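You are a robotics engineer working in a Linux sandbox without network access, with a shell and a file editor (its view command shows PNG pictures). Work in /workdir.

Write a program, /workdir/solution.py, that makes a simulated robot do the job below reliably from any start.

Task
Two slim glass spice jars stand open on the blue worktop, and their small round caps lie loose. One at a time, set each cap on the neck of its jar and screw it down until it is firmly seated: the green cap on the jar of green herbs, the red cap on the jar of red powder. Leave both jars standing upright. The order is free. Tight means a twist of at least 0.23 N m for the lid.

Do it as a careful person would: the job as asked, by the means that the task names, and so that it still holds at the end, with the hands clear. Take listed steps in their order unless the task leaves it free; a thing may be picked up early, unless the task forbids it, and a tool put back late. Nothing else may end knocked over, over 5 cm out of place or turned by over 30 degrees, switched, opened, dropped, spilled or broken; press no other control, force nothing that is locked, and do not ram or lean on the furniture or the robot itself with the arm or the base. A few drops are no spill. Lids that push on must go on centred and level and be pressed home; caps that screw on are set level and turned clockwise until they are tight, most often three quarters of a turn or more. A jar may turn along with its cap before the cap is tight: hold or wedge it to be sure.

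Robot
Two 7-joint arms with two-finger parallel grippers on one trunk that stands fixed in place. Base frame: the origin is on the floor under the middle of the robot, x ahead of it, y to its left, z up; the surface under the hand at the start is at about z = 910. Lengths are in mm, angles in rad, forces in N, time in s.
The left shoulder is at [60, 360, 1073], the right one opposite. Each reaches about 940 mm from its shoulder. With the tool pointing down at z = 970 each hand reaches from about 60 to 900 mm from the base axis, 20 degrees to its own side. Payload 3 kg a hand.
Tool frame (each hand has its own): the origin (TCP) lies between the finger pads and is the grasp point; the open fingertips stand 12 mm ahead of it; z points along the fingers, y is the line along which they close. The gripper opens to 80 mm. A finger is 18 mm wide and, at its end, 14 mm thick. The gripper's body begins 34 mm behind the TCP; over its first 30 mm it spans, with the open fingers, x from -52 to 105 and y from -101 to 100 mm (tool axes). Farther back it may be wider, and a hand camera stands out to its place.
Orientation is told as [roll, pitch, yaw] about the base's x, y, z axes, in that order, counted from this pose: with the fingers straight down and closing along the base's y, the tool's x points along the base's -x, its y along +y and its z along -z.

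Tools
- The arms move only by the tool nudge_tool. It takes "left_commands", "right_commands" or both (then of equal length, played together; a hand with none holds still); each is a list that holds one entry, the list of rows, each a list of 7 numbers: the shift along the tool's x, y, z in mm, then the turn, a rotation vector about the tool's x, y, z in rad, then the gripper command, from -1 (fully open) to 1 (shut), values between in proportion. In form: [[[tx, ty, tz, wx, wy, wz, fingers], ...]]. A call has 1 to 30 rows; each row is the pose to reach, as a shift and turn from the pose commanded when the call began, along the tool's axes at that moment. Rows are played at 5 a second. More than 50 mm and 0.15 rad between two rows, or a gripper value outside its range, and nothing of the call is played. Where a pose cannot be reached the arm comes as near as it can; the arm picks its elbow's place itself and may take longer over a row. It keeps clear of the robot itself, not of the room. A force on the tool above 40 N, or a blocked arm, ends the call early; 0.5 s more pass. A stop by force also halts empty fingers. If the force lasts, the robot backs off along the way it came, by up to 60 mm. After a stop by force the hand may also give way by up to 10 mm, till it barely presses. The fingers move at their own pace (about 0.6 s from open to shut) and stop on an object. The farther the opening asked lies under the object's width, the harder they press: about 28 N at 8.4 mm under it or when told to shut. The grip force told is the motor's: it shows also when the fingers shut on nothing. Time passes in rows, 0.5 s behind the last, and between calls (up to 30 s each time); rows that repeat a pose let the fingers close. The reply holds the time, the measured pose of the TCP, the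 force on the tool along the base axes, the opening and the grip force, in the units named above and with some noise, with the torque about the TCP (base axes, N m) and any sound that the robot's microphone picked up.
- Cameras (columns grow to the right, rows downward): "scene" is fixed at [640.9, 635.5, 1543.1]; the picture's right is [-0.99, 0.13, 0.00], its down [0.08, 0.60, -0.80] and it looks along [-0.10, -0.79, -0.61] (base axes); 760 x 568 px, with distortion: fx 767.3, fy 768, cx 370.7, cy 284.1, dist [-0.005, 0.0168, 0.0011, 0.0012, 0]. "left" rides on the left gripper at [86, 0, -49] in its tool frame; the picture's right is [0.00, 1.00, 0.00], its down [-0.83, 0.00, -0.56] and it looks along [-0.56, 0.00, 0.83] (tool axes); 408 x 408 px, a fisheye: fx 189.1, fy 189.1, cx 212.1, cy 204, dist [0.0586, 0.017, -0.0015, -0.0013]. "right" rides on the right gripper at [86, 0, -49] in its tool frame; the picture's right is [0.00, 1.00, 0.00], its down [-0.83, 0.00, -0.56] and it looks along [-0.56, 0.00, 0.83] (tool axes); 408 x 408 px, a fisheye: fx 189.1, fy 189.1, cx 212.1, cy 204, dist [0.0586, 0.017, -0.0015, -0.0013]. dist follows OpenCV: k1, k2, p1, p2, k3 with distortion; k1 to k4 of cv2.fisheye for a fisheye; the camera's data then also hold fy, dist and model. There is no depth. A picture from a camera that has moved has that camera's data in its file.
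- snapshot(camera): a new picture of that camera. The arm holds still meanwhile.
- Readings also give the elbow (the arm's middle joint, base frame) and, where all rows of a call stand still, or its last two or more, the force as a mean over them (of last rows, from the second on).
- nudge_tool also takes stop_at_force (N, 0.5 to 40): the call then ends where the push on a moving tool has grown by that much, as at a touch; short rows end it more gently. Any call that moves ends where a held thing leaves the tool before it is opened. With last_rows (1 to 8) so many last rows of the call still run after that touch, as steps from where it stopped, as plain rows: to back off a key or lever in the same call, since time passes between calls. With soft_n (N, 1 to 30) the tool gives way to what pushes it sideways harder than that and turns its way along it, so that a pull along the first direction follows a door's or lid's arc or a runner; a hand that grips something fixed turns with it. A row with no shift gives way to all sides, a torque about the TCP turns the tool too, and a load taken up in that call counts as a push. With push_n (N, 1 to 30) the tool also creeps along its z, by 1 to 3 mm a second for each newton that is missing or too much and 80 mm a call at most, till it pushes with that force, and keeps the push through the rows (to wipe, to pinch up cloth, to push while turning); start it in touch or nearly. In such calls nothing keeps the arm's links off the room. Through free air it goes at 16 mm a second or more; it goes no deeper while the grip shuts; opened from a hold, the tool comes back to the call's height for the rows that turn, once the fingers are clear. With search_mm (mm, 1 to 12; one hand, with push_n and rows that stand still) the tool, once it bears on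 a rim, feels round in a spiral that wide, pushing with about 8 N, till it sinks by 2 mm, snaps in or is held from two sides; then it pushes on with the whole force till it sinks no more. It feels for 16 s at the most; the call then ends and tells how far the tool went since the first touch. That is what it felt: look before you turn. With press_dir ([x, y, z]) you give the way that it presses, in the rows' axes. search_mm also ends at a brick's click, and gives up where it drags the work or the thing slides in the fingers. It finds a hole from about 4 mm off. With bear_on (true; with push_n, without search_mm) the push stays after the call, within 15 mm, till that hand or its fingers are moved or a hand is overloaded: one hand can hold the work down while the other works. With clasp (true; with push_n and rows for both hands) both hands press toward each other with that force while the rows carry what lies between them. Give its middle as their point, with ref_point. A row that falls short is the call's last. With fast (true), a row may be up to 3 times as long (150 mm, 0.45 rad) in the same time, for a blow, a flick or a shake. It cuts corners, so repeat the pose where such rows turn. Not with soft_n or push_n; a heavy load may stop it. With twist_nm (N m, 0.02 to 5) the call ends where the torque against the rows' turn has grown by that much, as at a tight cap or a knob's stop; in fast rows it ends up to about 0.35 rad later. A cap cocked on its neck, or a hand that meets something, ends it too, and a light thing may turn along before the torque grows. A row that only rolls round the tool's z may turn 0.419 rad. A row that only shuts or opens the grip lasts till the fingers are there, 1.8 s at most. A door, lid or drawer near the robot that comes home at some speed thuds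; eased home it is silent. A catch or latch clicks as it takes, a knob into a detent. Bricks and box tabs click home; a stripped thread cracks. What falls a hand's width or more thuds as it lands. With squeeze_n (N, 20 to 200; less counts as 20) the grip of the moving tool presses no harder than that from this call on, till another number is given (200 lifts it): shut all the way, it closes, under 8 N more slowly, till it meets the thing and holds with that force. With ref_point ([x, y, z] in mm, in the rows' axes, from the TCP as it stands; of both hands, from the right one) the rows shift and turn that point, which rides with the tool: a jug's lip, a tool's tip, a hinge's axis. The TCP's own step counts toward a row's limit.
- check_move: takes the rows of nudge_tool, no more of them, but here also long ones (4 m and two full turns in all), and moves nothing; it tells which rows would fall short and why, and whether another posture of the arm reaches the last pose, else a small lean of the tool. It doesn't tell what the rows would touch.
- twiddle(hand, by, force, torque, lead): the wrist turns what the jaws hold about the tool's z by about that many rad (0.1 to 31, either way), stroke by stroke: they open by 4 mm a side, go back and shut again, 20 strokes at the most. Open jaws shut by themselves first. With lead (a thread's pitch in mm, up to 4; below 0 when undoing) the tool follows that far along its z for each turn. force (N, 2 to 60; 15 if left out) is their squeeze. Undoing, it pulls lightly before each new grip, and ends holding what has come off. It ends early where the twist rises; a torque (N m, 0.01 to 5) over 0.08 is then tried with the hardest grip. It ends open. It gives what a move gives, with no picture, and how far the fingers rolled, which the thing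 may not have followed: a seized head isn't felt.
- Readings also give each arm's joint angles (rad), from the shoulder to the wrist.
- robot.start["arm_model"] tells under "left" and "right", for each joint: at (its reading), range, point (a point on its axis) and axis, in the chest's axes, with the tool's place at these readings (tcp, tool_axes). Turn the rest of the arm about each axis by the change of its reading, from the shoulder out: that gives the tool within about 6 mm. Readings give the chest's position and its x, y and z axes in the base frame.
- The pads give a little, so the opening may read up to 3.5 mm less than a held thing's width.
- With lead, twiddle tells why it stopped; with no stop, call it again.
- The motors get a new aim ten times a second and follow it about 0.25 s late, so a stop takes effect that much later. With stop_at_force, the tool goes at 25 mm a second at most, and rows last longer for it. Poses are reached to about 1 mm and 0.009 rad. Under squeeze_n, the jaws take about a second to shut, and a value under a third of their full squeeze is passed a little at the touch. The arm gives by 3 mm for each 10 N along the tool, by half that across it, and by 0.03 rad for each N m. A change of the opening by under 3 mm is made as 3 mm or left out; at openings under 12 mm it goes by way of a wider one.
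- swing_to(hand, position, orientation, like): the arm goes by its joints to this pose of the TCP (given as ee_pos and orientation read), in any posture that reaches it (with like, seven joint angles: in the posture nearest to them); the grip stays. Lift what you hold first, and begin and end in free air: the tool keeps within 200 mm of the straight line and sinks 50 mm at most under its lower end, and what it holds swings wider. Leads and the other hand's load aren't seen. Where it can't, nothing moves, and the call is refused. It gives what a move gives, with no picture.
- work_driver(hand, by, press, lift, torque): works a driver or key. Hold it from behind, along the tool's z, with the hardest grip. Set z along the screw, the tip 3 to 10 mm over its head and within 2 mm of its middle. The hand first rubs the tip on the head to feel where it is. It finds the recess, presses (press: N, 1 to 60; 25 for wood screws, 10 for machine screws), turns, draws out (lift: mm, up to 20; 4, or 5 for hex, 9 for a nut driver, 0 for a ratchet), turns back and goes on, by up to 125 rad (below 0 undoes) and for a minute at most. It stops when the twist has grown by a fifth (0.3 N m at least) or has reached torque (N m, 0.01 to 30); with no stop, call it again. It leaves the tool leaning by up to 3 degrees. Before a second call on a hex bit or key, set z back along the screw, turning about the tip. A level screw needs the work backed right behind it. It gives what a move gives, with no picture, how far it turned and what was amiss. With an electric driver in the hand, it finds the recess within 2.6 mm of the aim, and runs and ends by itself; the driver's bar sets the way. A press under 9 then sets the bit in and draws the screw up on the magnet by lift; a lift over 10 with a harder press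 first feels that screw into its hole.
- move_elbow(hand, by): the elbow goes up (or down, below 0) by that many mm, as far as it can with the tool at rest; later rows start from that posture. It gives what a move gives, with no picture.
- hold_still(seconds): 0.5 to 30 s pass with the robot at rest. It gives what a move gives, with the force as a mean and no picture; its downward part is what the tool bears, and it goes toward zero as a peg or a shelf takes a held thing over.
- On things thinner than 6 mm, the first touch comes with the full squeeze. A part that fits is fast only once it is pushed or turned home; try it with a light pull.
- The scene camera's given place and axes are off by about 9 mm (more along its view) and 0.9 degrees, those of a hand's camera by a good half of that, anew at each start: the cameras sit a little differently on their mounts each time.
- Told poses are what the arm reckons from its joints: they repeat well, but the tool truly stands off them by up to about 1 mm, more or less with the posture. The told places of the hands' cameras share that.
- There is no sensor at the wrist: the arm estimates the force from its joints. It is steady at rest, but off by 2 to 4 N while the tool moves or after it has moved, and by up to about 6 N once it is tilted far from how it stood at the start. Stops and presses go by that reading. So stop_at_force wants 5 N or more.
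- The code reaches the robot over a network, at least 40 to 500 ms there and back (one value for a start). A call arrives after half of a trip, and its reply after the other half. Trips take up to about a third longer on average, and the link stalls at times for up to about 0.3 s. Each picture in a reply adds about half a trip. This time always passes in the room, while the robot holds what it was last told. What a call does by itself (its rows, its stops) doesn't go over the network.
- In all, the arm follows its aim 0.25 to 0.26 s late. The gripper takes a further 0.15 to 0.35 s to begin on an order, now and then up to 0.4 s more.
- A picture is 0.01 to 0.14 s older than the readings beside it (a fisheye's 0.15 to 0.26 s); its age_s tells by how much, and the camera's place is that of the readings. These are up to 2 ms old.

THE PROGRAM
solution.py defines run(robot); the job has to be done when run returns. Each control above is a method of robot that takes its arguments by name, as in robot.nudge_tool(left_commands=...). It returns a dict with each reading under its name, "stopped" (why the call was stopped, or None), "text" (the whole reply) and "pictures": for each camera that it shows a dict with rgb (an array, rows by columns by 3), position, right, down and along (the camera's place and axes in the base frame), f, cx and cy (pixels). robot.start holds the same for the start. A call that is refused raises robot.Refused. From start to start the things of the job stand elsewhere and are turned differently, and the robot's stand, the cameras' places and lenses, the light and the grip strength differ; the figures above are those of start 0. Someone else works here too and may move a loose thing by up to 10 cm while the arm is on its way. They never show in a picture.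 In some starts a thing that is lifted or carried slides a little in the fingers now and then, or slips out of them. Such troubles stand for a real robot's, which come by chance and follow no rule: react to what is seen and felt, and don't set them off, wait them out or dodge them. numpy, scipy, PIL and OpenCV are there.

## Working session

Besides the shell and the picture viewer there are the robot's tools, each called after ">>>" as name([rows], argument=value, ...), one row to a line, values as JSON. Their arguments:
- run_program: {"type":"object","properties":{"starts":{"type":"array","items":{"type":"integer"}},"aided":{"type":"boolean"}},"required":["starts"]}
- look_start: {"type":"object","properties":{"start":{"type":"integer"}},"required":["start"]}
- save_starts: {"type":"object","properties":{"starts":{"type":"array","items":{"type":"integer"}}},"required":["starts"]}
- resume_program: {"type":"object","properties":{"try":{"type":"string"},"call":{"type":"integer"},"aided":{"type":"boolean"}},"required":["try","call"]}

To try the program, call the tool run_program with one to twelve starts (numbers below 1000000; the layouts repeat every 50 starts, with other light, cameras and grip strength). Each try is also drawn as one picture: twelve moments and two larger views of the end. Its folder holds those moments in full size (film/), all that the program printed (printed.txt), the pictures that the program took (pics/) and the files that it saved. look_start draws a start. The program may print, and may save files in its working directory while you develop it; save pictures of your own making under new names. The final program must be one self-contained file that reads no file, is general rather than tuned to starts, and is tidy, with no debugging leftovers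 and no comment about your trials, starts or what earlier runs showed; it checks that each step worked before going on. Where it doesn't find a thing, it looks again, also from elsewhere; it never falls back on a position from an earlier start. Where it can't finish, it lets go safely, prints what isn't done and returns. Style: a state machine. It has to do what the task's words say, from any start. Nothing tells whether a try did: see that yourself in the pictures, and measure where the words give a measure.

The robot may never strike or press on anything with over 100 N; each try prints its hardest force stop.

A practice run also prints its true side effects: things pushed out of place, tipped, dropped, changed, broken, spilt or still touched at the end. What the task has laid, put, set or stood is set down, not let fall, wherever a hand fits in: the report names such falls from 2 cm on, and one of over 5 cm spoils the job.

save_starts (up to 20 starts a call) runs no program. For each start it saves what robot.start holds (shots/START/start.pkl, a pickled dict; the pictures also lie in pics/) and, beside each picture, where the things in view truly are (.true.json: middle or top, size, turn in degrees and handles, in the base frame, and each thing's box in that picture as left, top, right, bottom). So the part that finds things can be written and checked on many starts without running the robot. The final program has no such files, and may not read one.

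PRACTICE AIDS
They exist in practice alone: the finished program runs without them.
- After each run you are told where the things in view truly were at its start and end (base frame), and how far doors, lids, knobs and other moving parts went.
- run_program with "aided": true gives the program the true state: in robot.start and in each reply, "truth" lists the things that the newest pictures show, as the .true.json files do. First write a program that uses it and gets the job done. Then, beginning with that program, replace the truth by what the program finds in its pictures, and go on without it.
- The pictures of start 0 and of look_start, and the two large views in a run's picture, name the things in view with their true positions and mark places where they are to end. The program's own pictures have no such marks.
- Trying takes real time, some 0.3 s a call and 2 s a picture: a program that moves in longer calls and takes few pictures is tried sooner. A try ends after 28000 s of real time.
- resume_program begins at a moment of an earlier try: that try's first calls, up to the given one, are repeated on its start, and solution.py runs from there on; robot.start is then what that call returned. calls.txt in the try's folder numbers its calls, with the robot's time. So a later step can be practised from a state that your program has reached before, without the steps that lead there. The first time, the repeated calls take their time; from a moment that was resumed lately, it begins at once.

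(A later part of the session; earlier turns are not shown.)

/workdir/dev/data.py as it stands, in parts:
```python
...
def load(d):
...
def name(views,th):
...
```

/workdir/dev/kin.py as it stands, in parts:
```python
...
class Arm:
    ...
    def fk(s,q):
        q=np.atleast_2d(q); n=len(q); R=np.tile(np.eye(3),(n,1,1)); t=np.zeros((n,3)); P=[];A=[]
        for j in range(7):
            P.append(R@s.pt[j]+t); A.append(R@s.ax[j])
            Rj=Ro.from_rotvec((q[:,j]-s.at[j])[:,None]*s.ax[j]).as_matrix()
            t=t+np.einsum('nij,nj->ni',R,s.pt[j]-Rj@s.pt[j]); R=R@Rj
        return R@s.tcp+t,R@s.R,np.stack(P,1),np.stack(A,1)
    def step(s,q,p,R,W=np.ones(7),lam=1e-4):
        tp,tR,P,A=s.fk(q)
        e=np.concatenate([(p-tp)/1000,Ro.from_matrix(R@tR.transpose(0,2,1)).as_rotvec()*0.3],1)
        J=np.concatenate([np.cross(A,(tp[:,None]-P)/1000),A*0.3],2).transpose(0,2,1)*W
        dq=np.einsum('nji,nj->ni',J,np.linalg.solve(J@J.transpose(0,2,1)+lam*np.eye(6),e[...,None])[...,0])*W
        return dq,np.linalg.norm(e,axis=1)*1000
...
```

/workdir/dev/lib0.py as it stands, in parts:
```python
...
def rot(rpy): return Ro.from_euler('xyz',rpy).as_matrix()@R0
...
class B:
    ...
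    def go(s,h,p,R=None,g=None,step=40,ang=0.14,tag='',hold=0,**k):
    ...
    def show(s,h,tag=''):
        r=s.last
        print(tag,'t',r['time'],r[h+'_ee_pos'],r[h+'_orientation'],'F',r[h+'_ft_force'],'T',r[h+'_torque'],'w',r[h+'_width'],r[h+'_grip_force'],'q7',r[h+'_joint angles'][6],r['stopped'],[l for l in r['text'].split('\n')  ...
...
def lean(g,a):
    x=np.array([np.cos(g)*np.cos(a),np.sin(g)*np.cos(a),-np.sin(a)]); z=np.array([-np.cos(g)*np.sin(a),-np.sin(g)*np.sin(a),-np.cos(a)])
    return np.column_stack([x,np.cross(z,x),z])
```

View /workdir/dev/z.png

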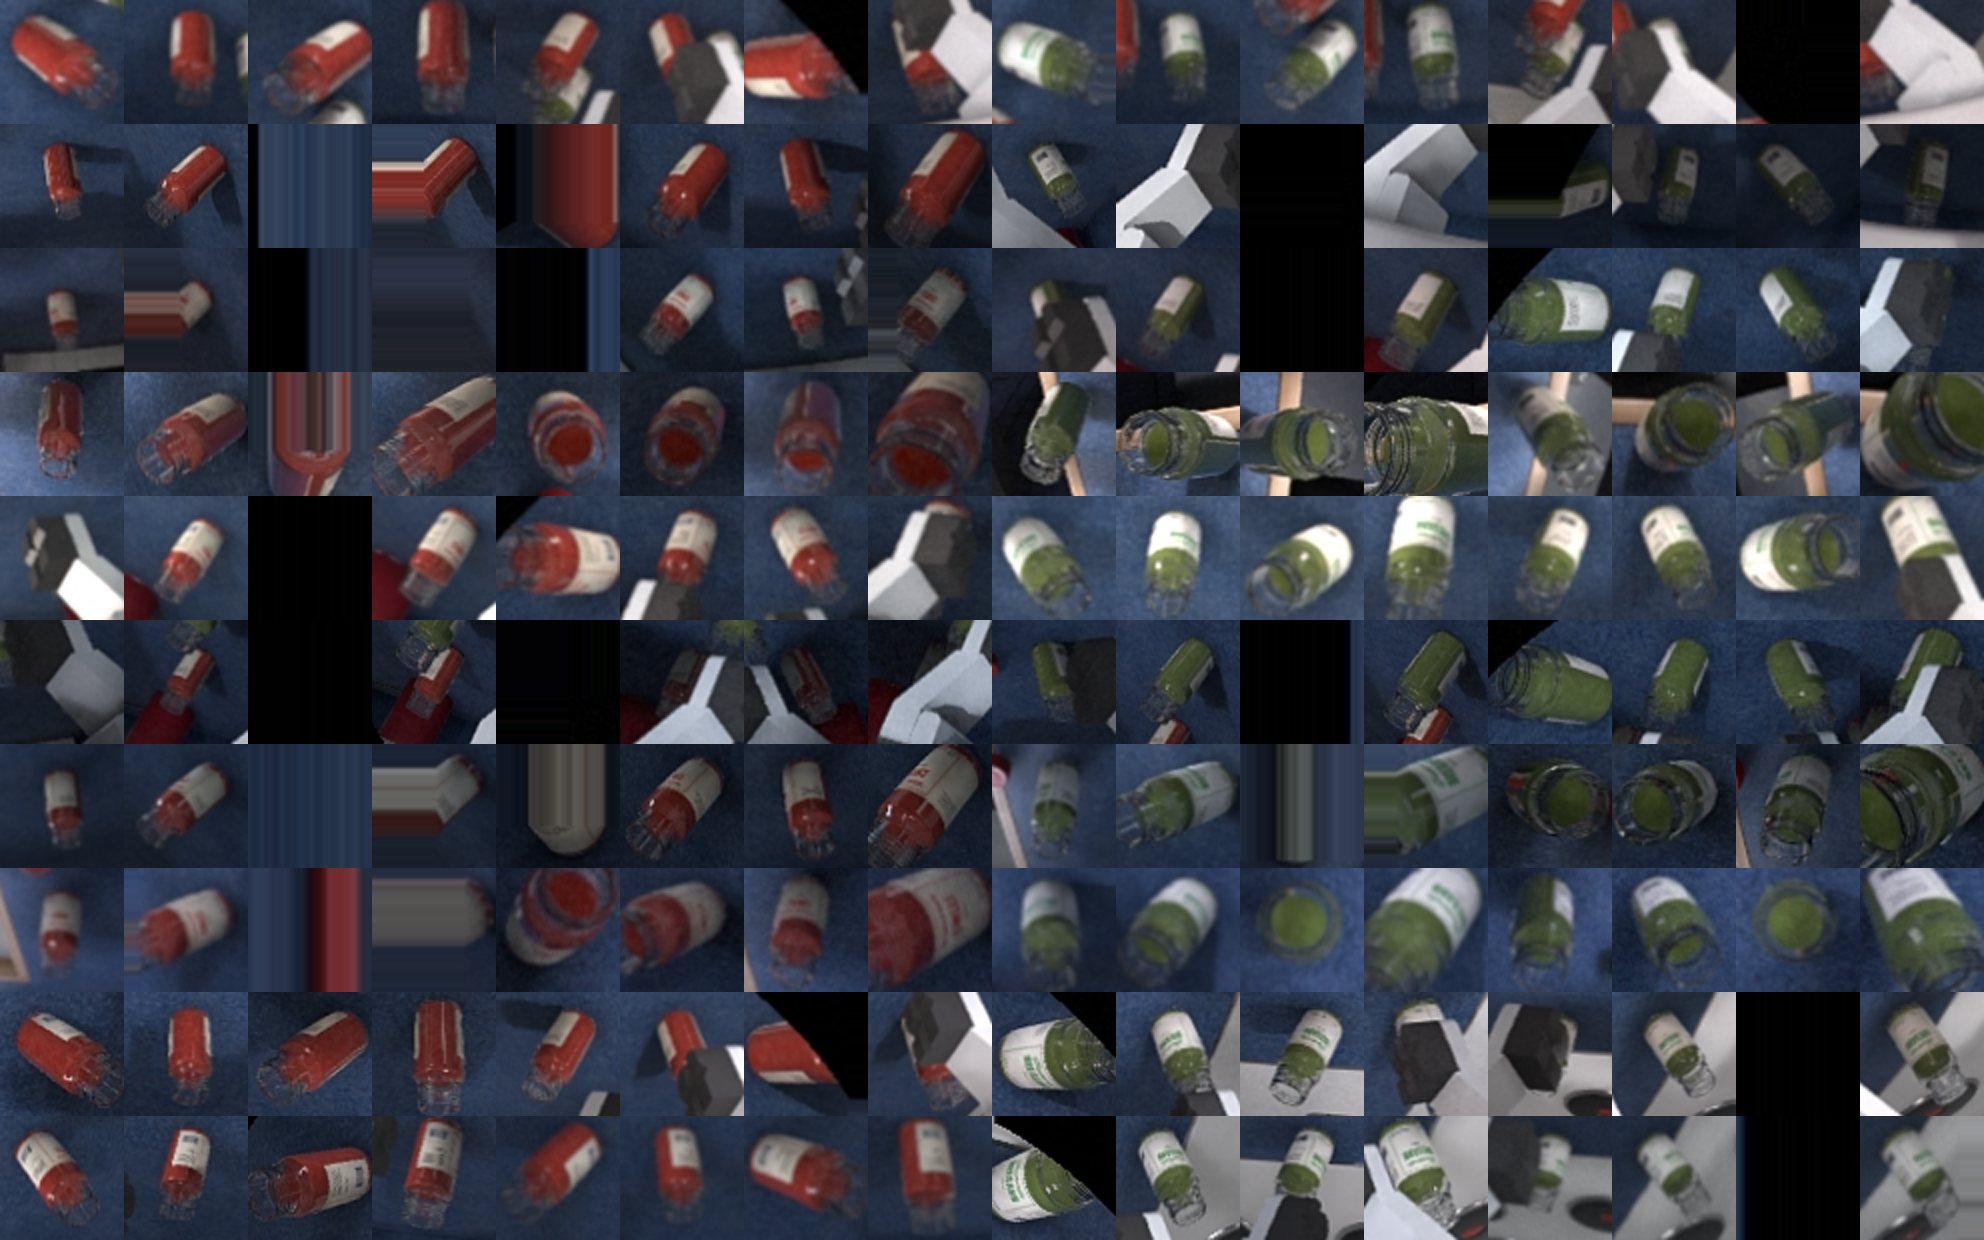

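```bash
cd /workdir/dev; cat > k2.py <<'E'
import pickle,numpy as np
from kin import *
from lib0 import lean
np.set_printoptions(precision=2,suppress=True,linewidth=220)
s=pickle.load(open('../shots/1/start.pkl','rb')); A=Arm(s['arm_model']['right']); print(A.lim.T)
D=np.radians
S=np.array([60,-360,1073.])
rows=[]
for x in range(420,801,40):
  for y in range(-280,281,40):
    for b in range(45,136,15): rows.append((x,y,b))
rows=np.array(rows,float)
R=np.array([lean(D(b),D(-84)) for b in rows[:,2]])
def solve(p,R,seed):
    q=np.tile(seed,(len(p),1))
    for i in range(120):
        dq,e=A.step(q,p,R); dq/=np.maximum(1,np.abs(dq).max(1,keepdims=True)/.25); q=np.clip(q+dq,A.lim[:,0]+.12,A.lim[:,1]-.12)
    return q,e
seed=np.array([0.2,0.3,0.3,2.2,2.1,1.0,0.4])
p=np.c_[rows[:,:2],np.full(len(rows),966.)]
q,e=solve(p,R,seed); q2,e2=solve(p-50*R[:,:,2]+[0,0,150],R,seed)
ok=(e<1)&(e2<1)
W=p-207*R[:,:,2]; d=np.linalg.norm(W-S,axis=1); az=np.degrees(np.arctan2(W[:,1]-S[1],W[:,0]-S[0])); rel=rows[:,2]-az
for r0 in range(-10,150,10):
    print(r0,[ (f'{ok[m].mean():.1f}' if m.any() else '   ') for d0 in range(250,800,50) for m in [(rel>=r0)&(rel<r0+10)&(d>=d0)&(d<d0+50)]])
tp,tR,P,Ax=A.fk(q)
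for i in np.where(ok)[0][::28]:
    wc=P[i,5]; 
    print(rows[i],int(d[i]),int(rel[i]),q[i],'j5',(R[i].T@(P[i,4]-p[i])).round(),'j6',(R[i].T@(P[i,5]-p[i])).round(),'ax6',R[i].T@Ax[i,5],'ax5',Ax[i,4],'elb',P[i,3].round())
E
python k2.py
```

```text
[[-2.86 -1.73 -2.86  0.1  -2.86 -0.58 -3.65]
 [ 2.86  1.73  2.86  3.04  2.86  3.12  2.08]]
-10 ['   ', '0.0', '0.0', '0.0', '0.0', '0.0', '0.0', '0.0', '0.0', '0.0', '   ']
0 ['0.0', '0.0', '0.0', '0.0', '0.0', '0.0', '0.0', '0.0', '0.0', '0.2', '0.0']
10 ['0.0', '0.0', '0.0', '0.0', '0.0', '0.3', '0.5', '0.4', '1.0', '1.0', '   ']
20 ['1.0', '0.7', '1.0', '0.8', '1.0', '1.0', '1.0', '1.0', '1.0', '1.0', '0.5']
30 ['0.0', '1.0', '1.0', '1.0', '1.0', '1.0', '1.0', '1.0', '1.0', '1.0', '1.0']
40 ['0.0', '1.0', '1.0', '1.0', '1.0', '1.0', '1.0', '1.0', '1.0', '1.0', '0.5']
50 ['0.0', '1.0', '1.0', '1.0', '1.0', '1.0', '1.0', '1.0', '1.0', '1.0', '1.0']
60 ['0.0', '0.8', '1.0', '1.0', '1.0', '1.0', '1.0', '1.0', '1.0', '1.0', '1.0']
70 ['0.0', '1.0', '1.0', '1.0', '1.0', '1.0', '1.0', '1.0', '1.0', '1.0', '1.0']
80 ['0.0', '1.0', '1.0', '1.0', '1.0', '1.0', '1.0', '1.0', '1.0', '1.0', '1.0']
90 ['   ', '1.0', '1.0', '1.0', '1.0', '1.0', '1.0', '1.0', '1.0', '1.0', '1.0']
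100 ['   ', '   ', '1.0', '1.0', '1.0', '1.0', '1.0', '1.0', '1.0', '1.0', '0.9']
110 ['   ', '   ', '   ', '1.0', '1.0', '1.0', '1.0', '1.0', '1.0', '1.0', '0.4']
120 ['   ', '   ', '   ', '1.0', '1.0', '1.0', '1.0', '1.0', '1.0', '1.0', '0.2']
130 ['   ', '   ', '   ', '   ', '1.0', '1.0', '1.0', '1.0', '1.0', '1.0', '0.0']
140 ['   ', '   ', '   ', '   ', '   ', '1.0', '1.0', '1.0', '1.0', '1.0', '0.0']
[ 420. -280.   75.] 339 96 [-0.27 -0.03 -0.09  2.78  1.45  1.51  0.39] j5 [  81.  -34. -207.] j6 [  81.  -34. -207.] ax6 [0.38 0.92 0.  ] ax5 [ 0.36 -0.13 -0.92] elb [ 127. -386. 1392.]
[420. -80. 120.] 481 107 [0.03 0.28 0.18 2.34 1.22 1.6  0.51] j5 [  77.  -43. -207.] j6 [  77.  -43. -207.] ax6 [0.49 0.87 0.  ] ax5 [ 0.48  0.14 -0.86] elb [ 225. -340. 1354.]
[420. 120. 135.] 612 101 [0.28 0.59 0.34 1.88 1.22 1.49 0.72] j5 [  66.  -58. -207.] j6 [  66.  -58. -207.] ax6 [0.66 0.75 0.  ] ax5 [ 0.46  0.47 -0.76] elb [ 284. -266. 1292.]
[ 460. -240.   75.] 365 87 [-0.19  0.03 -0.01  2.7   1.59  1.45  0.41] j5 [  81.  -35. -207.] j6 [  81.  -35. -207.] ax6 [0.4  0.92 0.  ] ax5 [ 0.39 -0.08 -0.92] elb [ 150. -377. 1387.]
[460. -80. 135.] 568 121 [0.04 0.48 0.18 2.01 0.99 1.77 0.59] j5 [  73.  -49. -207.] j6 [  73.  -49. -207.] ax6 [0.55 0.83 0.  ] ax5 [ 0.58  0.19 -0.79] elb [ 278. -336. 1315.]
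[460. 120. 135.] 645 103 [0.28 0.67 0.32 1.74 1.18 1.53 0.77] j5 [  63.  -61. -207.] j6 [  63.  -61. -207.] ax6 [0.7  0.72 0.  ] ax5 [ 0.52  0.47 -0.72] elb [ 302. -265. 1271.]
[ 500. -240.   45.] 307 49 [-0.09 -0.07  0.08  2.82  2.28  1.2   0.3 ] j5 [  84.  -26. -207.] j6 [  84.  -26. -207.] ax6 [0.3  0.96 0.  ] ax5 [ 0.38 -0.01 -0.92] elb [ 119. -358. 1394.]
[500. -80.  60.] 362 43 [0.1  0.07 0.26 2.63 2.37 1.12 0.29] j5 [  84.  -25. -207.] j6 [  84.  -25. -207.] ax6 [0.29 0.96 0.  ] ax5 [ 0.4   0.17 -0.9 ] elb [ 158. -328. 1383.]
[500.  80. 120.] 608 94 [0.21 0.58 0.29 1.89 1.35 1.42 0.71] j5 [  67.  -57. -207.] j6 [  67.  -57. -207.] ax6 [0.65 0.76 0.  ] ax5 [ 0.52  0.38 -0.76] elb [ 289. -288. 1295.]
[ 540. -280.   60.] 398 74 [-0.2   0.11 -0.01  2.59  1.82  1.34  0.43] j5 [  80.  -37. -207.] j6 [  80.  -37. -207.] ax6 [0.42 0.91 0.  ] ax5 [ 0.42 -0.09 -0.9 ] elb [ 174. -383. 1378.]
[ 540. -120.   60.] 391 50 [0.03 0.12 0.2  2.56 2.23 1.14 0.35] j5 [  83.  -30. -207.] j6 [  83.  -30. -207.] ax6 [0.34 0.94 0.  ] ax5 [ 0.43  0.12 -0.89] elb [ 179. -340. 1377.]
[540.  40. 105.] 576 84 [0.16 0.5  0.26 2.01 1.53 1.32 0.65] j5 [  70.  -53. -207.] j6 [  70.  -53. -207.] ax6 [0.61 0.8  0.  ] ax5 [ 0.52  0.31 -0.79] elb [ 276. -305. 1312.]
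[540. 240. 120.] 724 84 [0.43 0.91 0.33 1.35 1.35 1.26 0.93] j5 [  52.  -71. -207.] j6 [  52.  -71. -207.] ax6 [0.8  0.59 0.  ] ax5 [ 0.54  0.59 -0.6 ] elb [ 320. -213. 1206.]
[ 580. -160.   60.] 426 57 [-0.02  0.19  0.14  2.46  2.1   1.17  0.41] j5 [  81.  -35. -207.] j6 [  81.  -35. -207.] ax6 [0.39 0.92 0.  ] ax5 [ 0.47  0.08 -0.88] elb [ 200. -351. 1368.]
[580.   0.  90.] 549 73 [0.12 0.44 0.23 2.09 1.73 1.22 0.59] j5 [  73.  -49. -207.] j6 [  73.  -49. -207.] ax6 [0.56 0.83 0.  ] ax5 [ 0.52  0.26 -0.81] elb [ 265. -317. 1324.]
[580. 200.  60.] 571 17 [0.46 0.62 0.37 1.78 2.72 0.67 0.09] j5 [  88.   -8. -207.] j6 [  88.   -8. -207.] ax6 [0.09 1.   0.  ] ax5 [ 0.41  0.59 -0.7 ] elb [ 268. -225. 1286.]
[ 620. -200.   45.] 423 43 [-0.03  0.2   0.13  2.43  2.35  1.07  0.33] j5 [  83.  -29. -207.] j6 [  83.  -29. -207.] ax6 [0.33 0.94 0.  ] ax5 [ 0.48  0.07 -0.87] elb [ 204. -353. 1366.]
[620. -40.  45.] 457 22 [0.18 0.31 0.27 2.26 2.7  0.9  0.16] j5 [  87.  -14. -207.] j6 [  87.  -14. -207.] ax6 [0.16 0.99 0.  ] ax5 [ 0.47  0.29 -0.83] elb [ 227. -308. 1349.]
[620. 120. 105.] 680 80 [0.25 0.77 0.27 1.57 1.49 1.24 0.83] j5 [  60.  -65. -207.] j6 [  60.  -65. -207.] ax6 [0.73 0.68 0.  ] ax5 [ 0.6   0.43 -0.67] elb [ 322. -269. 1246.]
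[ 660. -240.   60.] 507 66 [-0.11  0.35  0.05  2.22  1.9   1.22  0.53] j5 [  76.  -45. -207.] j6 [  76.  -45. -207.] ax6 [0.51 0.86 0.  ] ax5 [ 0.54 -0.02 -0.84] elb [ 245. -377. 1341.]
[660. -80. 120.] 715 111 [0.01 0.87 0.15 1.38 1.14 1.76 0.86] j5 [  57.  -67. -207.] j6 [  57.  -67. -207.] ax6 [0.76 0.65 0.  ] ax5 [ 0.77  0.15 -0.61] elb [ 353. -344. 1216.]
[660. 160.  60.] 609 25 [0.39 0.7  0.32 1.63 2.5  0.64 0.28] j5 [  85.  -24. -207.] j6 [  85.  -24. -207.] ax6 [0.27 0.96 0.  ] ax5 [ 0.51  0.55 -0.66] elb [ 293. -235. 1265.]
[ 700. -240.  105.] 702 111 [-0.17  0.82  0.04  1.44  1.2   1.79  0.82] j5 [  60.  -64. -207.] j6 [  60.  -64. -207.] ax6 [0.73 0.68 0.  ] ax5 [ 0.77 -0.09 -0.64] elb [ 344. -405. 1228.]
[700. -40.  75.] 605 63 [0.1  0.58 0.19 1.85 1.85 1.08 0.65] j5 [  70.  -53. -207.] j6 [  70.  -53. -207.] ax6 [0.6 0.8 0. ] ax5 [ 0.62  0.24 -0.75] elb [ 299. -321. 1292.]
[700. 160. 105.] 768 80 [0.34 1.08 0.23 1.03 1.4  1.26 1.06] j5 [  43.  -77. -207.] j6 [  43.  -77. -207.] ax6 [0.87 0.49 0.  ] ax5 [ 0.73  0.46 -0.5 ] elb [ 352. -238. 1152.]
[ 740. -160.   75.] 632 74 [-0.03  0.63  0.09  1.77  1.69  1.25  0.73] j5 [  66.  -59. -207.] j6 [  66.  -59. -207.] ax6 [0.67 0.75 0.  ] ax5 [ 0.67  0.06 -0.74] elb [ 312. -361. 1280.]
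[740.  80.  45.] 616 16 [0.35 0.72 0.24 1.56 2.72 0.6  0.17] j5 [  87.  -14. -207.] j6 [  87.  -14. -207.] ax6 [0.16 0.99 0.  ] ax5 [ 0.61  0.48 -0.64] elb [ 307. -250. 1257.]
[ 780. -240.   90.] 730 96 [-0.15  0.9   0.03  1.32  1.39  1.59  0.92] j5 [  53.  -70. -207.] j6 [  53.  -70. -207.] ax6 [0.8  0.61 0.  ] ax5 [ 0.8  -0.08 -0.6 ] elb [ 356. -401. 1206.]
[780.   0.  75.] 691 61 [0.17 0.82 0.17 1.45 1.77 1.01 0.81] j5 [  61.  -64. -207.] j6 [  61.  -64. -207.] ax6 [0.72 0.69 0.  ] ax5 [ 0.71  0.3  -0.64] elb [ 340. -298. 1229.]
```

```bash
cd /workdir/dev; cat > c3.py <<'E'
from data import *
from scipy.spatial.transform import Rotation as Ro
np.set_printoptions(precision=2,suppress=True,linewidth=220)
for d in sorted(glob.glob('/workdir/runs/011_*'))[:3]:
    V,th=load(d)
    for t,h,p,r in V:
        R=rot(r[h+'_orientation']); C=np.column_stack([p['right'],p['down'],p['along']]); M=R.T@C
        if t=='start' and h=='left': print(M.round(4), p['right'],p['position'],list(p.keys()))
        M0=np.array([[0,-.829,-.559],[1,0,0],[0,-.559,.829]])
        print(t,h,R.T@(p['position']-r[h+'_ee_pos']),p['position']-r[h+'_ee_pos']-R@[86,0,-49],np.degrees(Ro.from_matrix(M@M0.T).as_rotvec()))
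E
python c3.py
```

```text
start right [ 85.6  -0.5 -48.3] [ 0.4 -0.5 -0.7] [ 0.03 -0.32 -0.02]
[[ 0.   -0.83 -0.56]
 [ 1.    0.   -0.  ]
 [ 0.   -0.56  0.83]] [0. 1. 0.] [ 412.7  276.7 1295.9] ['position', 'right', 'down', 'along', 'f', 'cx', 'cy', 'fy', 'dist', 'model', 'age_s', 'rgb']
start left [ 86.2    1.82 -48.4 ] [-0.2   1.83 -0.6 ] [ 0.09 -0.33 -0.06]
tour left [ 87.56  -0.04 -48.71] [-0.05  1.56 -0.3 ] [-0.1  -0.23 -0.02]
tour left [ 86.1    1.85 -48.47] [-0.1   1.85 -0.53] [ 0.05 -0.24 -0.05]
tour left [ 83.86   0.19 -48.42] [-0.19  2.14 -0.57] [ 0.04 -0.16  0.03]
low left [ 86.3    1.28 -48.53] [-0.3   1.28 -0.47] [ 0.   -0.29 -0.17]
tour right [ 86.85  -0.35 -48.44] [ 0.35 -0.85 -0.56] [ 0.04 -0.1  -0.06]
tour right [ 85.51  -0.8  -48.57] [ 0.5  -0.79 -0.43] [ 0.05 -0.3   0.01]
tour right [ 85.1    0.48 -48.23] [ 0.48 -0.9  -0.77] [-0.02 -0.28  0.02]
low right [ 86.1   -0.54 -48.74] [-0.09 -0.55 -0.26] [ 0.1  -0.36  0.16]
start right [ 85.9   -0.47 -48.33] [ 0.1  -0.47 -0.67] [-0.06 -0.34  0.03]
[[ 0.   -0.83 -0.56]
 [ 1.   -0.    0.  ]
 [-0.   -0.56  0.83]] [0. 1. 0.] [ 529.2   99.1 1210.2] ['position', 'right', 'down', 'along', 'f', 'cx', 'cy', 'fy', 'dist', 'model', 'age_s', 'rgb']
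start left [ 86.1   1.5 -48.5] [-0.1  1.5 -0.5] [-0.03 -0.3   0.  ]
tour left [ 87.65  -0.29 -48.19] [-0.29  1.65 -0.81] [-0.12 -0.24 -0.06]
tour left [ 85.95   1.34 -48.56] [ 0.05  1.34 -0.44] [-0.03 -0.34 -0.03]
tour left [ 84.5    0.05 -48.57] [-0.04  1.5  -0.43] [ 0.06 -0.26  0.02]
low left [ 85.61   1.47 -48.63] [ 0.4   1.47 -0.37] [-0.03 -0.36 -0.03]
tour right [ 86.6   -0.33 -48.5 ] [ 0.33 -0.6  -0.5 ] [ 0.04 -0.23 -0.08]
tour right [ 85.8   -0.59 -48.63] [ 0.2  -0.59 -0.37] [-0.09 -0.32  0.02]
tour right [ 85.4    0.38 -48.66] [ 0.38 -0.6  -0.34] [-0.06 -0.2  -0.01]
low right [ 85.86  -0.54 -48.66] [ 0.15 -0.54 -0.34] [ 0.01 -0.36  0.06]
start right [ 86.     0.4  -48.23] [ 0.    0.4  -0.77] [ 0.02 -0.21  0.05]
[[-0.   -0.83 -0.56]
 [ 1.   -0.   -0.  ]
 [ 0.   -0.56  0.83]] [ 0.  1. -0.] [ 397.9    4.2 1239. ] ['position', 'right', 'down', 'along', 'f', 'cx', 'cy', 'fy', 'dist', 'model', 'age_s', 'rgb']
start left [ 87.2   -1.17 -48.57] [-1.2  -1.17 -0.43] [ 0.06 -0.12  0.05]
tour left [ 84.8   -1.12 -48.4 ] [-1.12 -1.2  -0.6 ] [ 0.11 -0.26  0.13]
tour left [ 87.3   -1.17 -48.85] [-1.31 -1.17 -0.16] [-0.01 -0.17  0.08]
tour left [ 87.06   1.3  -48.59] [-1.29 -1.06 -0.42] [-0.04 -0.16  0.12]
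low left [ 87.34  -1.2  -48.26] [-1.35 -1.2  -0.73] [ 0.02 -0.21  0.05]
tour right [ 85.35  -0.12 -48.74] [ 0.13  0.65 -0.26] [-0.01 -0.19  0.03]
tour right [ 85.66   0.36 -48.43] [ 0.34  0.36 -0.57] [ 0.01 -0.17  0.1 ]
tour right [ 86.55   0.38 -48.59] [ 0.38  0.55 -0.4 ] [ 0.11 -0.22  0.05]
low right [ 85.94   0.64 -48.63] [ 0.06  0.64 -0.37] [-0.01 -0.25  0.08]
```

```bash
mkdir -p /workdir/src; cd /workdir/src; cat > a_head.py <<'E'
"""Screws the green and the red cap onto their spice jars.

The hand cameras find the jars and caps and are calibrated on them as they go.
A jar or cap that stands badly is first shifted. Then the right hand holds the
jar from the side while the left hand sets the cap on and turns it till tight.
Lengths are in mm, angles in rad, forces in N, torques in N m.
"""
from collections import namedtuple

import cv2
import numpy as np
from scipy.optimize import least_squares
from scipy.spatial.transform import Rotation

UP = np.array([0.0, 0.0, 1.0])
TABLE = 910.0
COLOURS = ("green", "red")
Thing = namedtuple("Thing", "kind colour")
THINGS = [Thing(kind, colour) for kind in ("jar", "cap") for colour in COLOURS]
RADIUS = {"jar": 21.5, "cap": 19.5}
HEIGHT = {"jar": 104.0, "cap": 18.0}
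RIM = TABLE + 100.0


def heading(angle):
    """The level unit vector, or vectors, at this azimuth."""
    return np.stack([np.cos(angle), np.sin(angle), np.zeros_like(angle)], -1)


def point(xy, z):
    """The point, or points, at height z over xy."""
    xy = np.asarray(xy, float)[..., :2]
    return np.concatenate([xy, np.full(xy.shape[:-1] + (1,), z)], -1)


def length(v):
    return np.linalg.norm(v, axis=-1)


def unit(v):
    return v / np.maximum(length(v), 1e-9)[..., None]


def ramp(value, low, high):
    return np.clip((value - low) / (high - low), 0.0, 1.0)


def turned(vector):
    return Rotation.from_rotvec(vector).as_matrix()

E
cat > b_vision.py <<'E'

# --------------------------------------------------------------------- seeing

GRID_STEP = 5.0
GRID_X = np.arange(250.0, 1101.0, GRID_STEP)
GRID_Y = np.arange(-750.0, 501.0, GRID_STEP)
GRID = np.stack(np.meshgrid(GRID_X, GRID_Y, indexing="ij"), -1)
BODY = {"jar": (20.5, TABLE + 1.0, TABLE + 66.0), "cap": (19.2, TABLE + 0.5, TABLE + 17.5)}
FILL = TABLE + 62.0

Sighting = namedtuple("Sighting", "mount tcp axes ray z place across along")


class Mount:
    """Where a hand camera sits on its hand: as told, plus a correction."""

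    def __init__(self, picture, axes):
        self.told_place = np.array([86.0, 0.0, -48.6])
        self.told_axes = axes.T @ np.column_stack([picture[k] for k in ("right", "down", "along")])
        self.error = np.zeros(6)

    def camera(self, tcp, axes, error=None):
        error = self.error if error is None else error
        return (tcp + axes @ (self.told_place + error[:3]),
                axes @ turned(error[3:]) @ self.told_axes)


class View:
    """A hand camera's picture, sorted into colours, with the pose of the hand."""

    def __init__(self, picture, mount, tcp, axes, opening):
        self.mount, self.tcp, self.axes = mount, tcp, axes
        self.focal = np.array([picture["f"], picture["fy"]])
        self.middle = np.array([picture["cx"], picture["cy"]])
        self.dist = picture["dist"]
        self.rgb = np.asarray(picture["rgb"], np.float32)
        red, green, blue = np.log(cv2.GaussianBlur(self.rgb, (0, 0), 0.7) + 3.0).transpose(2, 0, 1)
        warm, cold = red - green, blue - green
        reddish = ramp(warm, 0.30, 0.48)
        greenish = ramp(-warm - cold, 0.14, 0.30) * ramp(-cold, 0.03, 0.15)
        vivid = ramp(-warm, 0.25, 0.42)
        self.tint = {Thing("jar", "red"): reddish,
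                     Thing("cap", "red"): ramp(warm, 0.35, 0.70),
                     Thing("jar", "green"): greenish,
                     Thing("cap", "green"): greenish * vivid}
        self.blue = ramp(cold - warm, 0.25, 0.45) * ramp(cold, 0.05, 0.18)
        self.open = self._unhidden(opening)

    @property
    def origin(self):
        return self.mount.camera(self.tcp, self.axes)[0]

    def pixels(self, points):
        origin, axes = self.mount.camera(self.tcp, self.axes)
        local = (points - origin) @ axes
        off = np.maximum(length(local[..., :2]), 1e-9)
        angle = np.minimum(np.arctan2(off, local[..., 2]), 1.5)
        bent = angle * (1 + sum(k * angle ** (2 * i + 2) for i, k in enumerate(self.dist)))
        return self.middle + self.focal * local[..., :2] * (bent / off)[..., None]

    def sample(self, points, *images):
        """The values of the images where these points of the room show."""
        uv = self.pixels(points).astype(np.float32)
        table = uv.reshape(uv.shape[0], -1, 2)
        return [cv2.remap(image, table, None, cv2.INTER_LINEAR).reshape(uv.shape[:-1] + image.shape[2:])
                for image in images]

    def _unhidden(self, opening):
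        """1 where the picture shows the room, 0 on the hand and outside the lens."""
        mask = np.zeros(self.rgb.shape[:2], np.uint8)
        cv2.circle(mask, tuple(int(v) for v in self.middle), int(1.2 * self.focal[0]), 1, -1)

        def corners(tool_points):
            return self.pixels(self.tcp + np.array(tool_points) @ self.axes.T).astype(np.int32)

        edge = corners([[22.0, y, -33.0] for y in np.linspace(-130, 130, 27)])
        below = [[edge[-1, 0], 2 * mask.shape[0]], [edge[0, 0], 2 * mask.shape[0]]]
        cv2.fillPoly(mask, [np.vstack([edge, below]).astype(np.int32)], 0)
        for side in (-1, 1):
            finger = [[x, side * (opening / 2 + y), z] for x in (-14, 14)
                      for y, z in ((-3, 15), (17, 15), (-3, -8), (33, -34), (6, -34))]
            cv2.fillConvexPoly(mask, cv2.convexHull(corners(finger)), 0)
        mask = cv2.erode(mask, np.ones((5, 5), np.uint8), borderValue=0)
        return mask.astype(np.float32)

    def likeness(self, thing, places, lift=0.0):
        """How much it looks as if the thing stood at each place, and how well that is seen."""
        away = unit(point(places - self.origin[:2], 0.0))
        side = np.cross(UP, away)

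        def mean(z, offsets, *images):
            points = np.stack([point(places, z + lift) + a * away + s * side for a, s in offsets], -2)
            return [v.mean(-1) for v in self.sample(points, *images)]

        tint = self.tint[thing]
        z = FILL if thing.kind == "jar" else TABLE + 14.0
        core, seen = mean(z, [(0, 0), (9, 0), (-9, 0), (0, 10), (0, -10)], tint, self.open)
        flanks = [mean(z, [(-8, s), (8, s)], tint)[0] for s in (-32, 32)]
        if thing.kind == "jar":
            body = np.mean([mean(TABLE + h, [(0, -7), (0, 7)], self.blue)[0] for h in (6, 22, 38)], 0)
            against = np.maximum.reduce(flanks + [body - 0.25])
        else:
            behind = mean(z + 14.0, [(30, -8), (30, 8)], tint)[0]
            before = mean(TABLE, [(-34, -8), (-34, 8)], tint)[0]
            against = np.maximum.reduce(flanks + [behind, before])
        return core * (1 - against), ramp(seen, 0.7, 1.0)

    def outline(self, kind, centre):
        """Points on the outline of an upright jar or cap, with their outward normals."""
        radius, low, high = BODY[kind]
        low, high = low + centre[2], high + centre[2]
        to_camera = self.origin - centre
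        facing = np.arctan2(to_camera[1], to_camera[0])
        half = np.arccos(min(1.0, radius / max(length(to_camera[:2]), 1e-6)))
        angles = np.linspace(-np.pi, np.pi, 36, endpoint=False)
        near, far = angles[np.abs(angles) < half], angles[np.abs(angles) >= half]
        arcs = [(near if self.origin[2] > low else far, low, -1.0)]
        if kind == "cap":
            arcs.append((far if self.origin[2] > high else near, high, 1.0))
        points, tangents, outward = [], [], []
        for arc, z, sign in arcs:
            radial = heading(facing + arc)
            points.append(point(centre, z) + radius * radial)
            tangents.append(np.cross(UP, radial))
            outward.append(radial + sign * UP)
        if half > 0.3:
            for radial in heading(facing + np.array([-half, half])):
                heights = np.arange(low + 3.0, high - 2.0, 4.0)[:, None]
                points.append(point(centre, 0.0) + radius * radial + heights * UP)
                tangents.append(np.tile(UP, (len(heights), 1)))
                outward.append(np.tile(radial, (len(heights), 1)))
        points = np.vstack(points)
        normals = unit(np.cross(np.vstack(tangents), points - self.origin))
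        return points, normals * np.sign(np.sum(normals * np.vstack(outward), -1))[:, None]

    def edges(self, thing, points, normals, reach):
        """How far out along each normal the thing's edge lies, and how clear it is."""
        pixel = length(points - self.origin)[:, None] / self.focal[0]
        gap = 6
        count = int(np.ceil(2 * reach / pixel.mean())) + gap
        steps = 0.5 * pixel * np.arange(-count, count + 1)
        probes = points[:, None] + steps[..., None] * normals[:, None]
        rgb, tint, blue, seen = self.sample(probes, self.rgb, self.tint[thing], self.blue, self.open)
        own = tint if thing.kind == "cap" else np.maximum(1 - blue, tint)
        inner, at, outer = slice(None, -2 * gap), slice(gap, -gap), slice(2 * gap, None)
        clear = np.maximum(own[:, inner] - own[:, outer], 0) * seen[:, inner] * seen[:, outer]
        change = unit(rgb[:, inner] - rgb[:, outer])
        slope = np.sum((rgb[:, gap - 2:-gap - 2] - rgb[:, gap + 2:-gap + 2]) * change, -1)
        strength = np.maximum(slope, 0) * clear
        rows = np.arange(len(points))
        best = strength.argmax(1)
        around = np.abs(np.arange(strength.shape[1]) - best[:, None]) <= 3
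        weight = around * np.maximum(slope - 0.4 * slope[rows, best][:, None], 0) + 1e-9 * around
        return np.sum(weight * steps[:, at], 1) / weight.sum(1), clear[rows, best]

    def fit(self, thing, place, reach, lift=0.0):
        """Fits the thing's outline near a place: (place, spreads across and along) or None."""
        centre = point(place, lift)
        for search in (reach, reach / 2 + 1.5, 2.5):
            points, normals = self.outline(thing.kind, centre)
            offset, clear = self.edges(thing, points, normals, search + 1.0)
            pixel = max(length(points - self.origin).mean() / self.focal[0], 0.8)
            terms = np.column_stack([normals[:, :2], np.ones(len(points))])
            weight, scale = 1.0 * (clear > 0.5), search
            for _ in range(8):
                normal = terms.T @ (weight[:, None] * terms) + np.diag([0.01, 0.01, 1.0])
                shift = np.linalg.solve(normal, terms.T @ (weight * offset))
                scale = max(0.6 * scale, 0.7 * pixel)
                weight = (clear > 0.5) / (1 + ((offset - terms @ shift) / scale) ** 2) ** 2
            centre[:2] += shift[:2]
        if weight.mean() < 0.35 or abs(shift[2]) > 1.0 + pixel or length(centre[:2] - place) > 1.5 * reach:
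            return None
        away = unit(centre[:2] - self.origin[:2])
        spread = np.linalg.inv(normal)[:2, :2] * (pixel * (1.2 if thing.kind == "cap" else 2.5)) ** 2
        return centre[:2], [np.sqrt(v @ spread @ v + 0.25) for v in (away[::-1] * [-1, 1], away)]


class Scene:
    """Where the jars and caps stand, and where the blue worktop is."""

    def __init__(self, mounts):
        self.mounts = list(mounts)
        self.places = []
        self.index = {}
        self.sightings = []
        self.blue = np.zeros(GRID.shape[:2], np.float32)

    def __getitem__(self, thing):
        return self.places[self.index[thing]]

    def put(self, thing, place):
        """Notes a new place of a thing; older sightings still serve the calibration."""
        self.index[thing] = len(self.places)
        self.places.append(np.array(place[:2], float))

    def search(self, views, thing, places=GRID, lift=0.0):
        """The place where the views agree best on the thing, and how well they do."""
        looks = [view.likeness(thing, places, lift) for view in views]
        weights = [seen * np.minimum(1.0, 350.0 / length(point(places, TABLE) - view.origin)) ** 2
                   for view, (_, seen) in zip(views, looks)]
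        score = sum(w * like for w, (like, _) in zip(weights, looks)) / (sum(weights) + 0.5)
        for other in self.index:
            if other != thing and not lift:
                score[length(places - self[other]) < 36.0] = 0.0
        score = cv2.GaussianBlur(score.astype(np.float32), (0, 0), 0.8)
        best = np.unravel_index(score.argmax(), score.shape)
        return places[best], float(score[best])

    def sight(self, view, thing, reach):
        """Adds a sighting if the thing's outline shows near its place."""
        found = view.fit(thing, self[thing], reach)
        if found is None:
            return False
        z = np.mean(BODY[thing.kind][1:])
        origin, axes = view.mount.camera(view.tcp, view.axes)
        ray = axes.T @ (point(found[0], z) - origin)
        self.sightings.append(Sighting(view.mount, view.tcp, view.axes, ray, z, self.index[thing], *found[1]))
        return True

    def adjust(self):
        """Fits the cameras' mounts and the things' places to all sightings."""
        if not self.sightings:
            return
        doubt = np.tile([3.5, 3.5, 3.5, 0.007, 0.007, 0.007], len(self.mounts))
        guess = np.ravel(self.places)
        mount, tcp, axes, ray, z, place, across, along = zip(*self.sightings)
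        which = np.array([self.mounts.index(m) for m in mount])
        tcp, axes, ray, z, place = (np.array(v) for v in (tcp, axes, ray, z, place))

        def misfit(x):
            errors = (x[:len(doubt)] * doubt).reshape(-1, 6)
            own = [m.camera(np.zeros(3), np.eye(3), e) for m, e in zip(self.mounts, errors)]
            origin = tcp + np.einsum("nij,nj->ni", axes, np.array([o for o, _ in own])[which])
            way = np.einsum("nij,njk,nk->ni", axes, np.array([a for _, a in own])[which], ray)
            hit = origin + way * ((z - origin[:, 2]) / way[:, 2])[:, None]
            miss = hit[:, :2] - x[len(doubt):].reshape(-1, 2)[place]
            away = unit(way[:, :2])
            off = np.concatenate([(miss[:, 1] * away[:, 0] - miss[:, 0] * away[:, 1]) / across,
                                  np.sum(miss * away, 1) / along])
            return np.concatenate([off / (1 + (off / 2) ** 2) ** 0.25, x[:len(doubt)],
                                   (x[len(doubt):] - guess) / 20.0])

        start = np.concatenate([np.concatenate([m.error for m in self.mounts]) / doubt, guess])
        x = least_squares(misfit, start, method="lm", xtol=1e-5, ftol=1e-5).x
        for m, error in zip(self.mounts, (x[:len(doubt)] * doubt).reshape(-1, 6)):
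            m.error = error
        self.places = list(x[len(doubt):].reshape(-1, 2))

    def measure(self, views, things):
        """Refines the things' places, and the calibration, from these views."""
        known = len(self.sightings)
        for reach in (9.0, 4.0):
            del self.sightings[known:]
            seen = {thing for view in views for thing in things if self.sight(view, thing, reach)}
            self.adjust()
        return seen

    def chart(self, views):
        """Adds to the map of the worktop what these views show of it."""
        for view in views:
            blue, seen = view.sample(point(GRID, TABLE), view.blue, view.open)
            self.blue = np.maximum(self.blue, cv2.blur(blue * seen, (3, 3)))

E
cd ../dev; cat > v1.py <<'E'
from data import *
import time
exec(open('../src/a_head.py').read()+open('../src/b_vision.py').read())
np.set_printoptions(precision=1,suppress=True,linewidth=220)
HYP=sys.argv[1]
def mk(V):
    mounts={}; views=[]
    for t,h,p,r in V:
        R=rot(r[h+'_orientation'])
        if h not in mounts: mounts[h]=Mount(p,R)
        tcp=np.array(r[h+'_ee_pos'])
        if HYP=='a':
            R=np.column_stack([p['right'],p['down'],p['along']])@mounts[h].told_axes.T; tcp=p['position']-R@mounts[h].told_place
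        views.append(View(p,mounts[h],tcp,R,r[h+'_width']))
    return mounts,views
if __name__=='__main__':
  E=[]
  for d in sorted(glob.glob('/workdir/runs/011_*')):
    V,th=load(d); T=name(V,th); t0=time.time()
    mounts,views=mk(V); S=Scene(mounts.values()); out=''
    for t in THINGS:
        p,s=S.search(views,t); S.put(t,p); out+=f' {p-T[t.colour,t.kind][:2]} {s:.2f}'
    t1=time.time()
    seen=S.measure(views,THINGS); e=np.array([S[t]-T[t.colour,t.kind][:2] for t in THINGS]); E.append(e)
    print(d[-7:],out,'|',e.ravel(),[sum(s.place==i for s in S.sightings) for i in range(4)],f'{t1-t0:.1f} {time.time()-t1:.1f}')
    if len(sys.argv)>2: print('     ',[np.r_[m.error[:3],np.degrees(m.error[3:])] for m in S.mounts])
  print(np.sqrt((np.array(E)**2).mean(0)).ravel().round(2).tolist())
E
python v1.py b v; python v1.py a
```

```text
_start0  [-8.  0.] 0.80 [0. 3.] 0.87 [ 0. -4.] 0.89 [0. 1.] 0.92 | [ 2.7  1.4  1.4  0.8 -1.3 -1.8 -0.7 -0.5] [6, 9, 9, 10] 3.4 0.2
      [array([ 0.1,  0.2, -7.3,  0.1,  0.2, -0.1]), array([ 2.5, -3.9, -5.7,  0.1,  0.1,  0.1])]
start12  [-15.  10.] 0.77 [1. 5.] 0.87 [-1.  0.] 0.92 [-6.  5.] 0.91 | [ 5.6  0.8  0.5 -2.  -1.2 -0.6 -1.8  0.3] [3, 7, 10, 9] 2.9 0.2
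      [array([ 5.4, -3.3, -5. , -0.4, -0.1,  0.3]), array([-3.4,  0.2, -1.6, -0.2, -0.2,  0.5])]
start14  [4. 0.] 0.76 [ 4. -7.] 0.69 [ 0. -1.] 0.94 [ 0. -1.] 0.93 | [  3.1  -2.9   1.8 -14.5  -1.1  -0.3  -1.    0.2] [3, 1, 10, 9] 3.0 0.2
      [array([ 0.3, -1. ,  1.8, -0.4,  0.1, -0.1]), array([-2.7,  0.6, 11.7,  0.1,  0.3,  0.3])]
start16  [2. 7.] 0.66 [1. 4.] 0.73 [ 0. -5.] 0.92 [0. 5.] 0.91 | [-0.4  0.1 -0.6  0.5 -1.5 -0.1 -1.2  0.7] [6, 10, 9, 10] 3.1 0.2
      [array([-1.5, -3.6,  1. , -0.1,  0.3, -0.2]), array([  4.9,   1.7, -10.8,   0.1,  -0.1,  -0.5])]
start19  [-8. -3.] 0.85 [-3.  4.] 0.86 [3. 0.] 0.86 [3. 5.] 0.84 | [ 1.3  1.6  1.9  1.3 -0.4 -1.   0.9  0.8] [5, 3, 10, 10] 3.0 0.2
      [array([-1.1, -2.9,  1.4, -0.5, -0.2,  0.4]), array([ 7.7,  4. , -7.9, -0. ,  0.4, -0. ])]
_start2  [-8.  7.] 0.85 [-5.  9.] 0.50 [0. 1.] 0.93 [0. 1.] 0.91 | [ 3.4 -2.6  2.9 -4.2 -0.2 -0.2 -0.3  0.3] [3, 1, 9, 9] 2.8 0.2
      [array([ 1.7, -1.8,  1.2,  0. ,  0.1,  0.1]), array([-1.6, -1. ,  1.5,  0.1, -0.3,  0. ])]
start27  [-3.  0.] 0.72 [-2.  3.] 0.87 [-4.  0.] 0.92 [-9.  0.] 0.85 | [-0.1 -0.6 -0.7 -4.8 -1.3  0.2 -0.9 -0.5] [6, 2, 10, 8] 2.9 0.2
      [array([-4.1,  0.9,  2.8,  0.1, -0.1,  0.5]), array([-4.4, -2.8,  4.3,  0.2,  0.1, -0.1])]
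_start0  [-8.  0.] 0.79 [0. 3.] 0.86 [ 0. -4.] 0.87 [0. 1.] 0.89 | [ 4.8  3.4  3.6  1.7 -0.8  0.2 -0.2 -0.2] [4, 9, 9, 10] 3.4 0.2
start12  [-15.  10.] 0.76 [1. 5.] 0.87 [-1.  0.] 0.92 [-1.  5.] 0.91 | [-15.   10.    2.1  -6.   -0.   -0.   -0.5  -0.4] [0, 5, 10, 9] 3.1 0.2
start14  [4. 0.] 0.76 [ 4. -7.] 0.67 [ 0. -1.] 0.94 [ 0. -1.] 0.92 | [ 2.3 -1.6 11.2 -2.3 -2.  -0.4 -1.1  1. ] [3, 1, 10, 9] 3.0 0.2
start16  [2. 7.] 0.65 [1. 4.] 0.73 [ 0. -5.] 0.91 [0. 5.] 0.91 | [ 0.6  0.3 -0.5  0.   0.5 -0.7 -0.7  0.3] [5, 10, 9, 10] 3.2 0.2
start19  [-8. -3.] 0.86 [-3.  4.] 0.86 [3. 0.] 0.84 [3. 5.] 0.83 | [ 0.9  0.2  1.4  1.4  0.7 -1.8  1.3  1.5] [5, 3, 10, 10] 3.2 0.2
_start2  [-8.  7.] 0.85 [-5.  9.] 0.49 [0. 1.] 0.93 [0. 1.] 0.91 | [ 3.9 -3.1  4.7 -4.  -0.   0.3 -0.3  0.1] [4, 3, 9, 9] 3.0 0.2
start27  [-3. -5.] 0.72 [-2. -2.] 0.86 [-4.  0.] 0.91 [-9.  0.] 0.85 | [-0.3 -1.6 -0.4 -6.8 -1.5  0.3 -1.1 -1.3] [6, 4, 10, 8] 3.3 0.2<string>:190: RuntimeWarning: Mean of empty slice.
numpy/_core/_methods.py:144: RuntimeWarning: invalid value encountered in scalar divide
  ret = ret.dtype.type(ret / rcount)
Traceback (most recent call last):
  File "/workdir/dev/v1.py", line 24, in <module>
    seen=S.measure(views,THINGS); e=np.array([S[t]-T[t.colour,t.kind][:2] for t in THINGS]); E.append(e)
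  File "<string>", line 304, in measure
  File "<string>", line 261, in sight
  File "<string>", line 211, in fit
  File "<string>", line 190, in edges
ValueError: cannot convert float NaN to integer
<string>:190: RuntimeWarning: Mean of empty slice.
numpy/_core/_methods.py:144: RuntimeWarning: invalid value encountered in scalar divide
  ret = ret.dtype.type(ret / rcount)
Traceback (most recent call last):
  File "/workdir/dev/v1.py", line 24, in <module>
    seen=S.measure(views,THINGS); e=np.array([S[t]-T[t.colour,t.kind][:2] for t in THINGS]); E.append(e)
  File "<string>", line 304, in measure
  File "<string>", line 261, in sight
  File "<string>", line 211, in fit
  File "<string>", line 190, in edges
ValueError: cannot convert float NaN to integer
```

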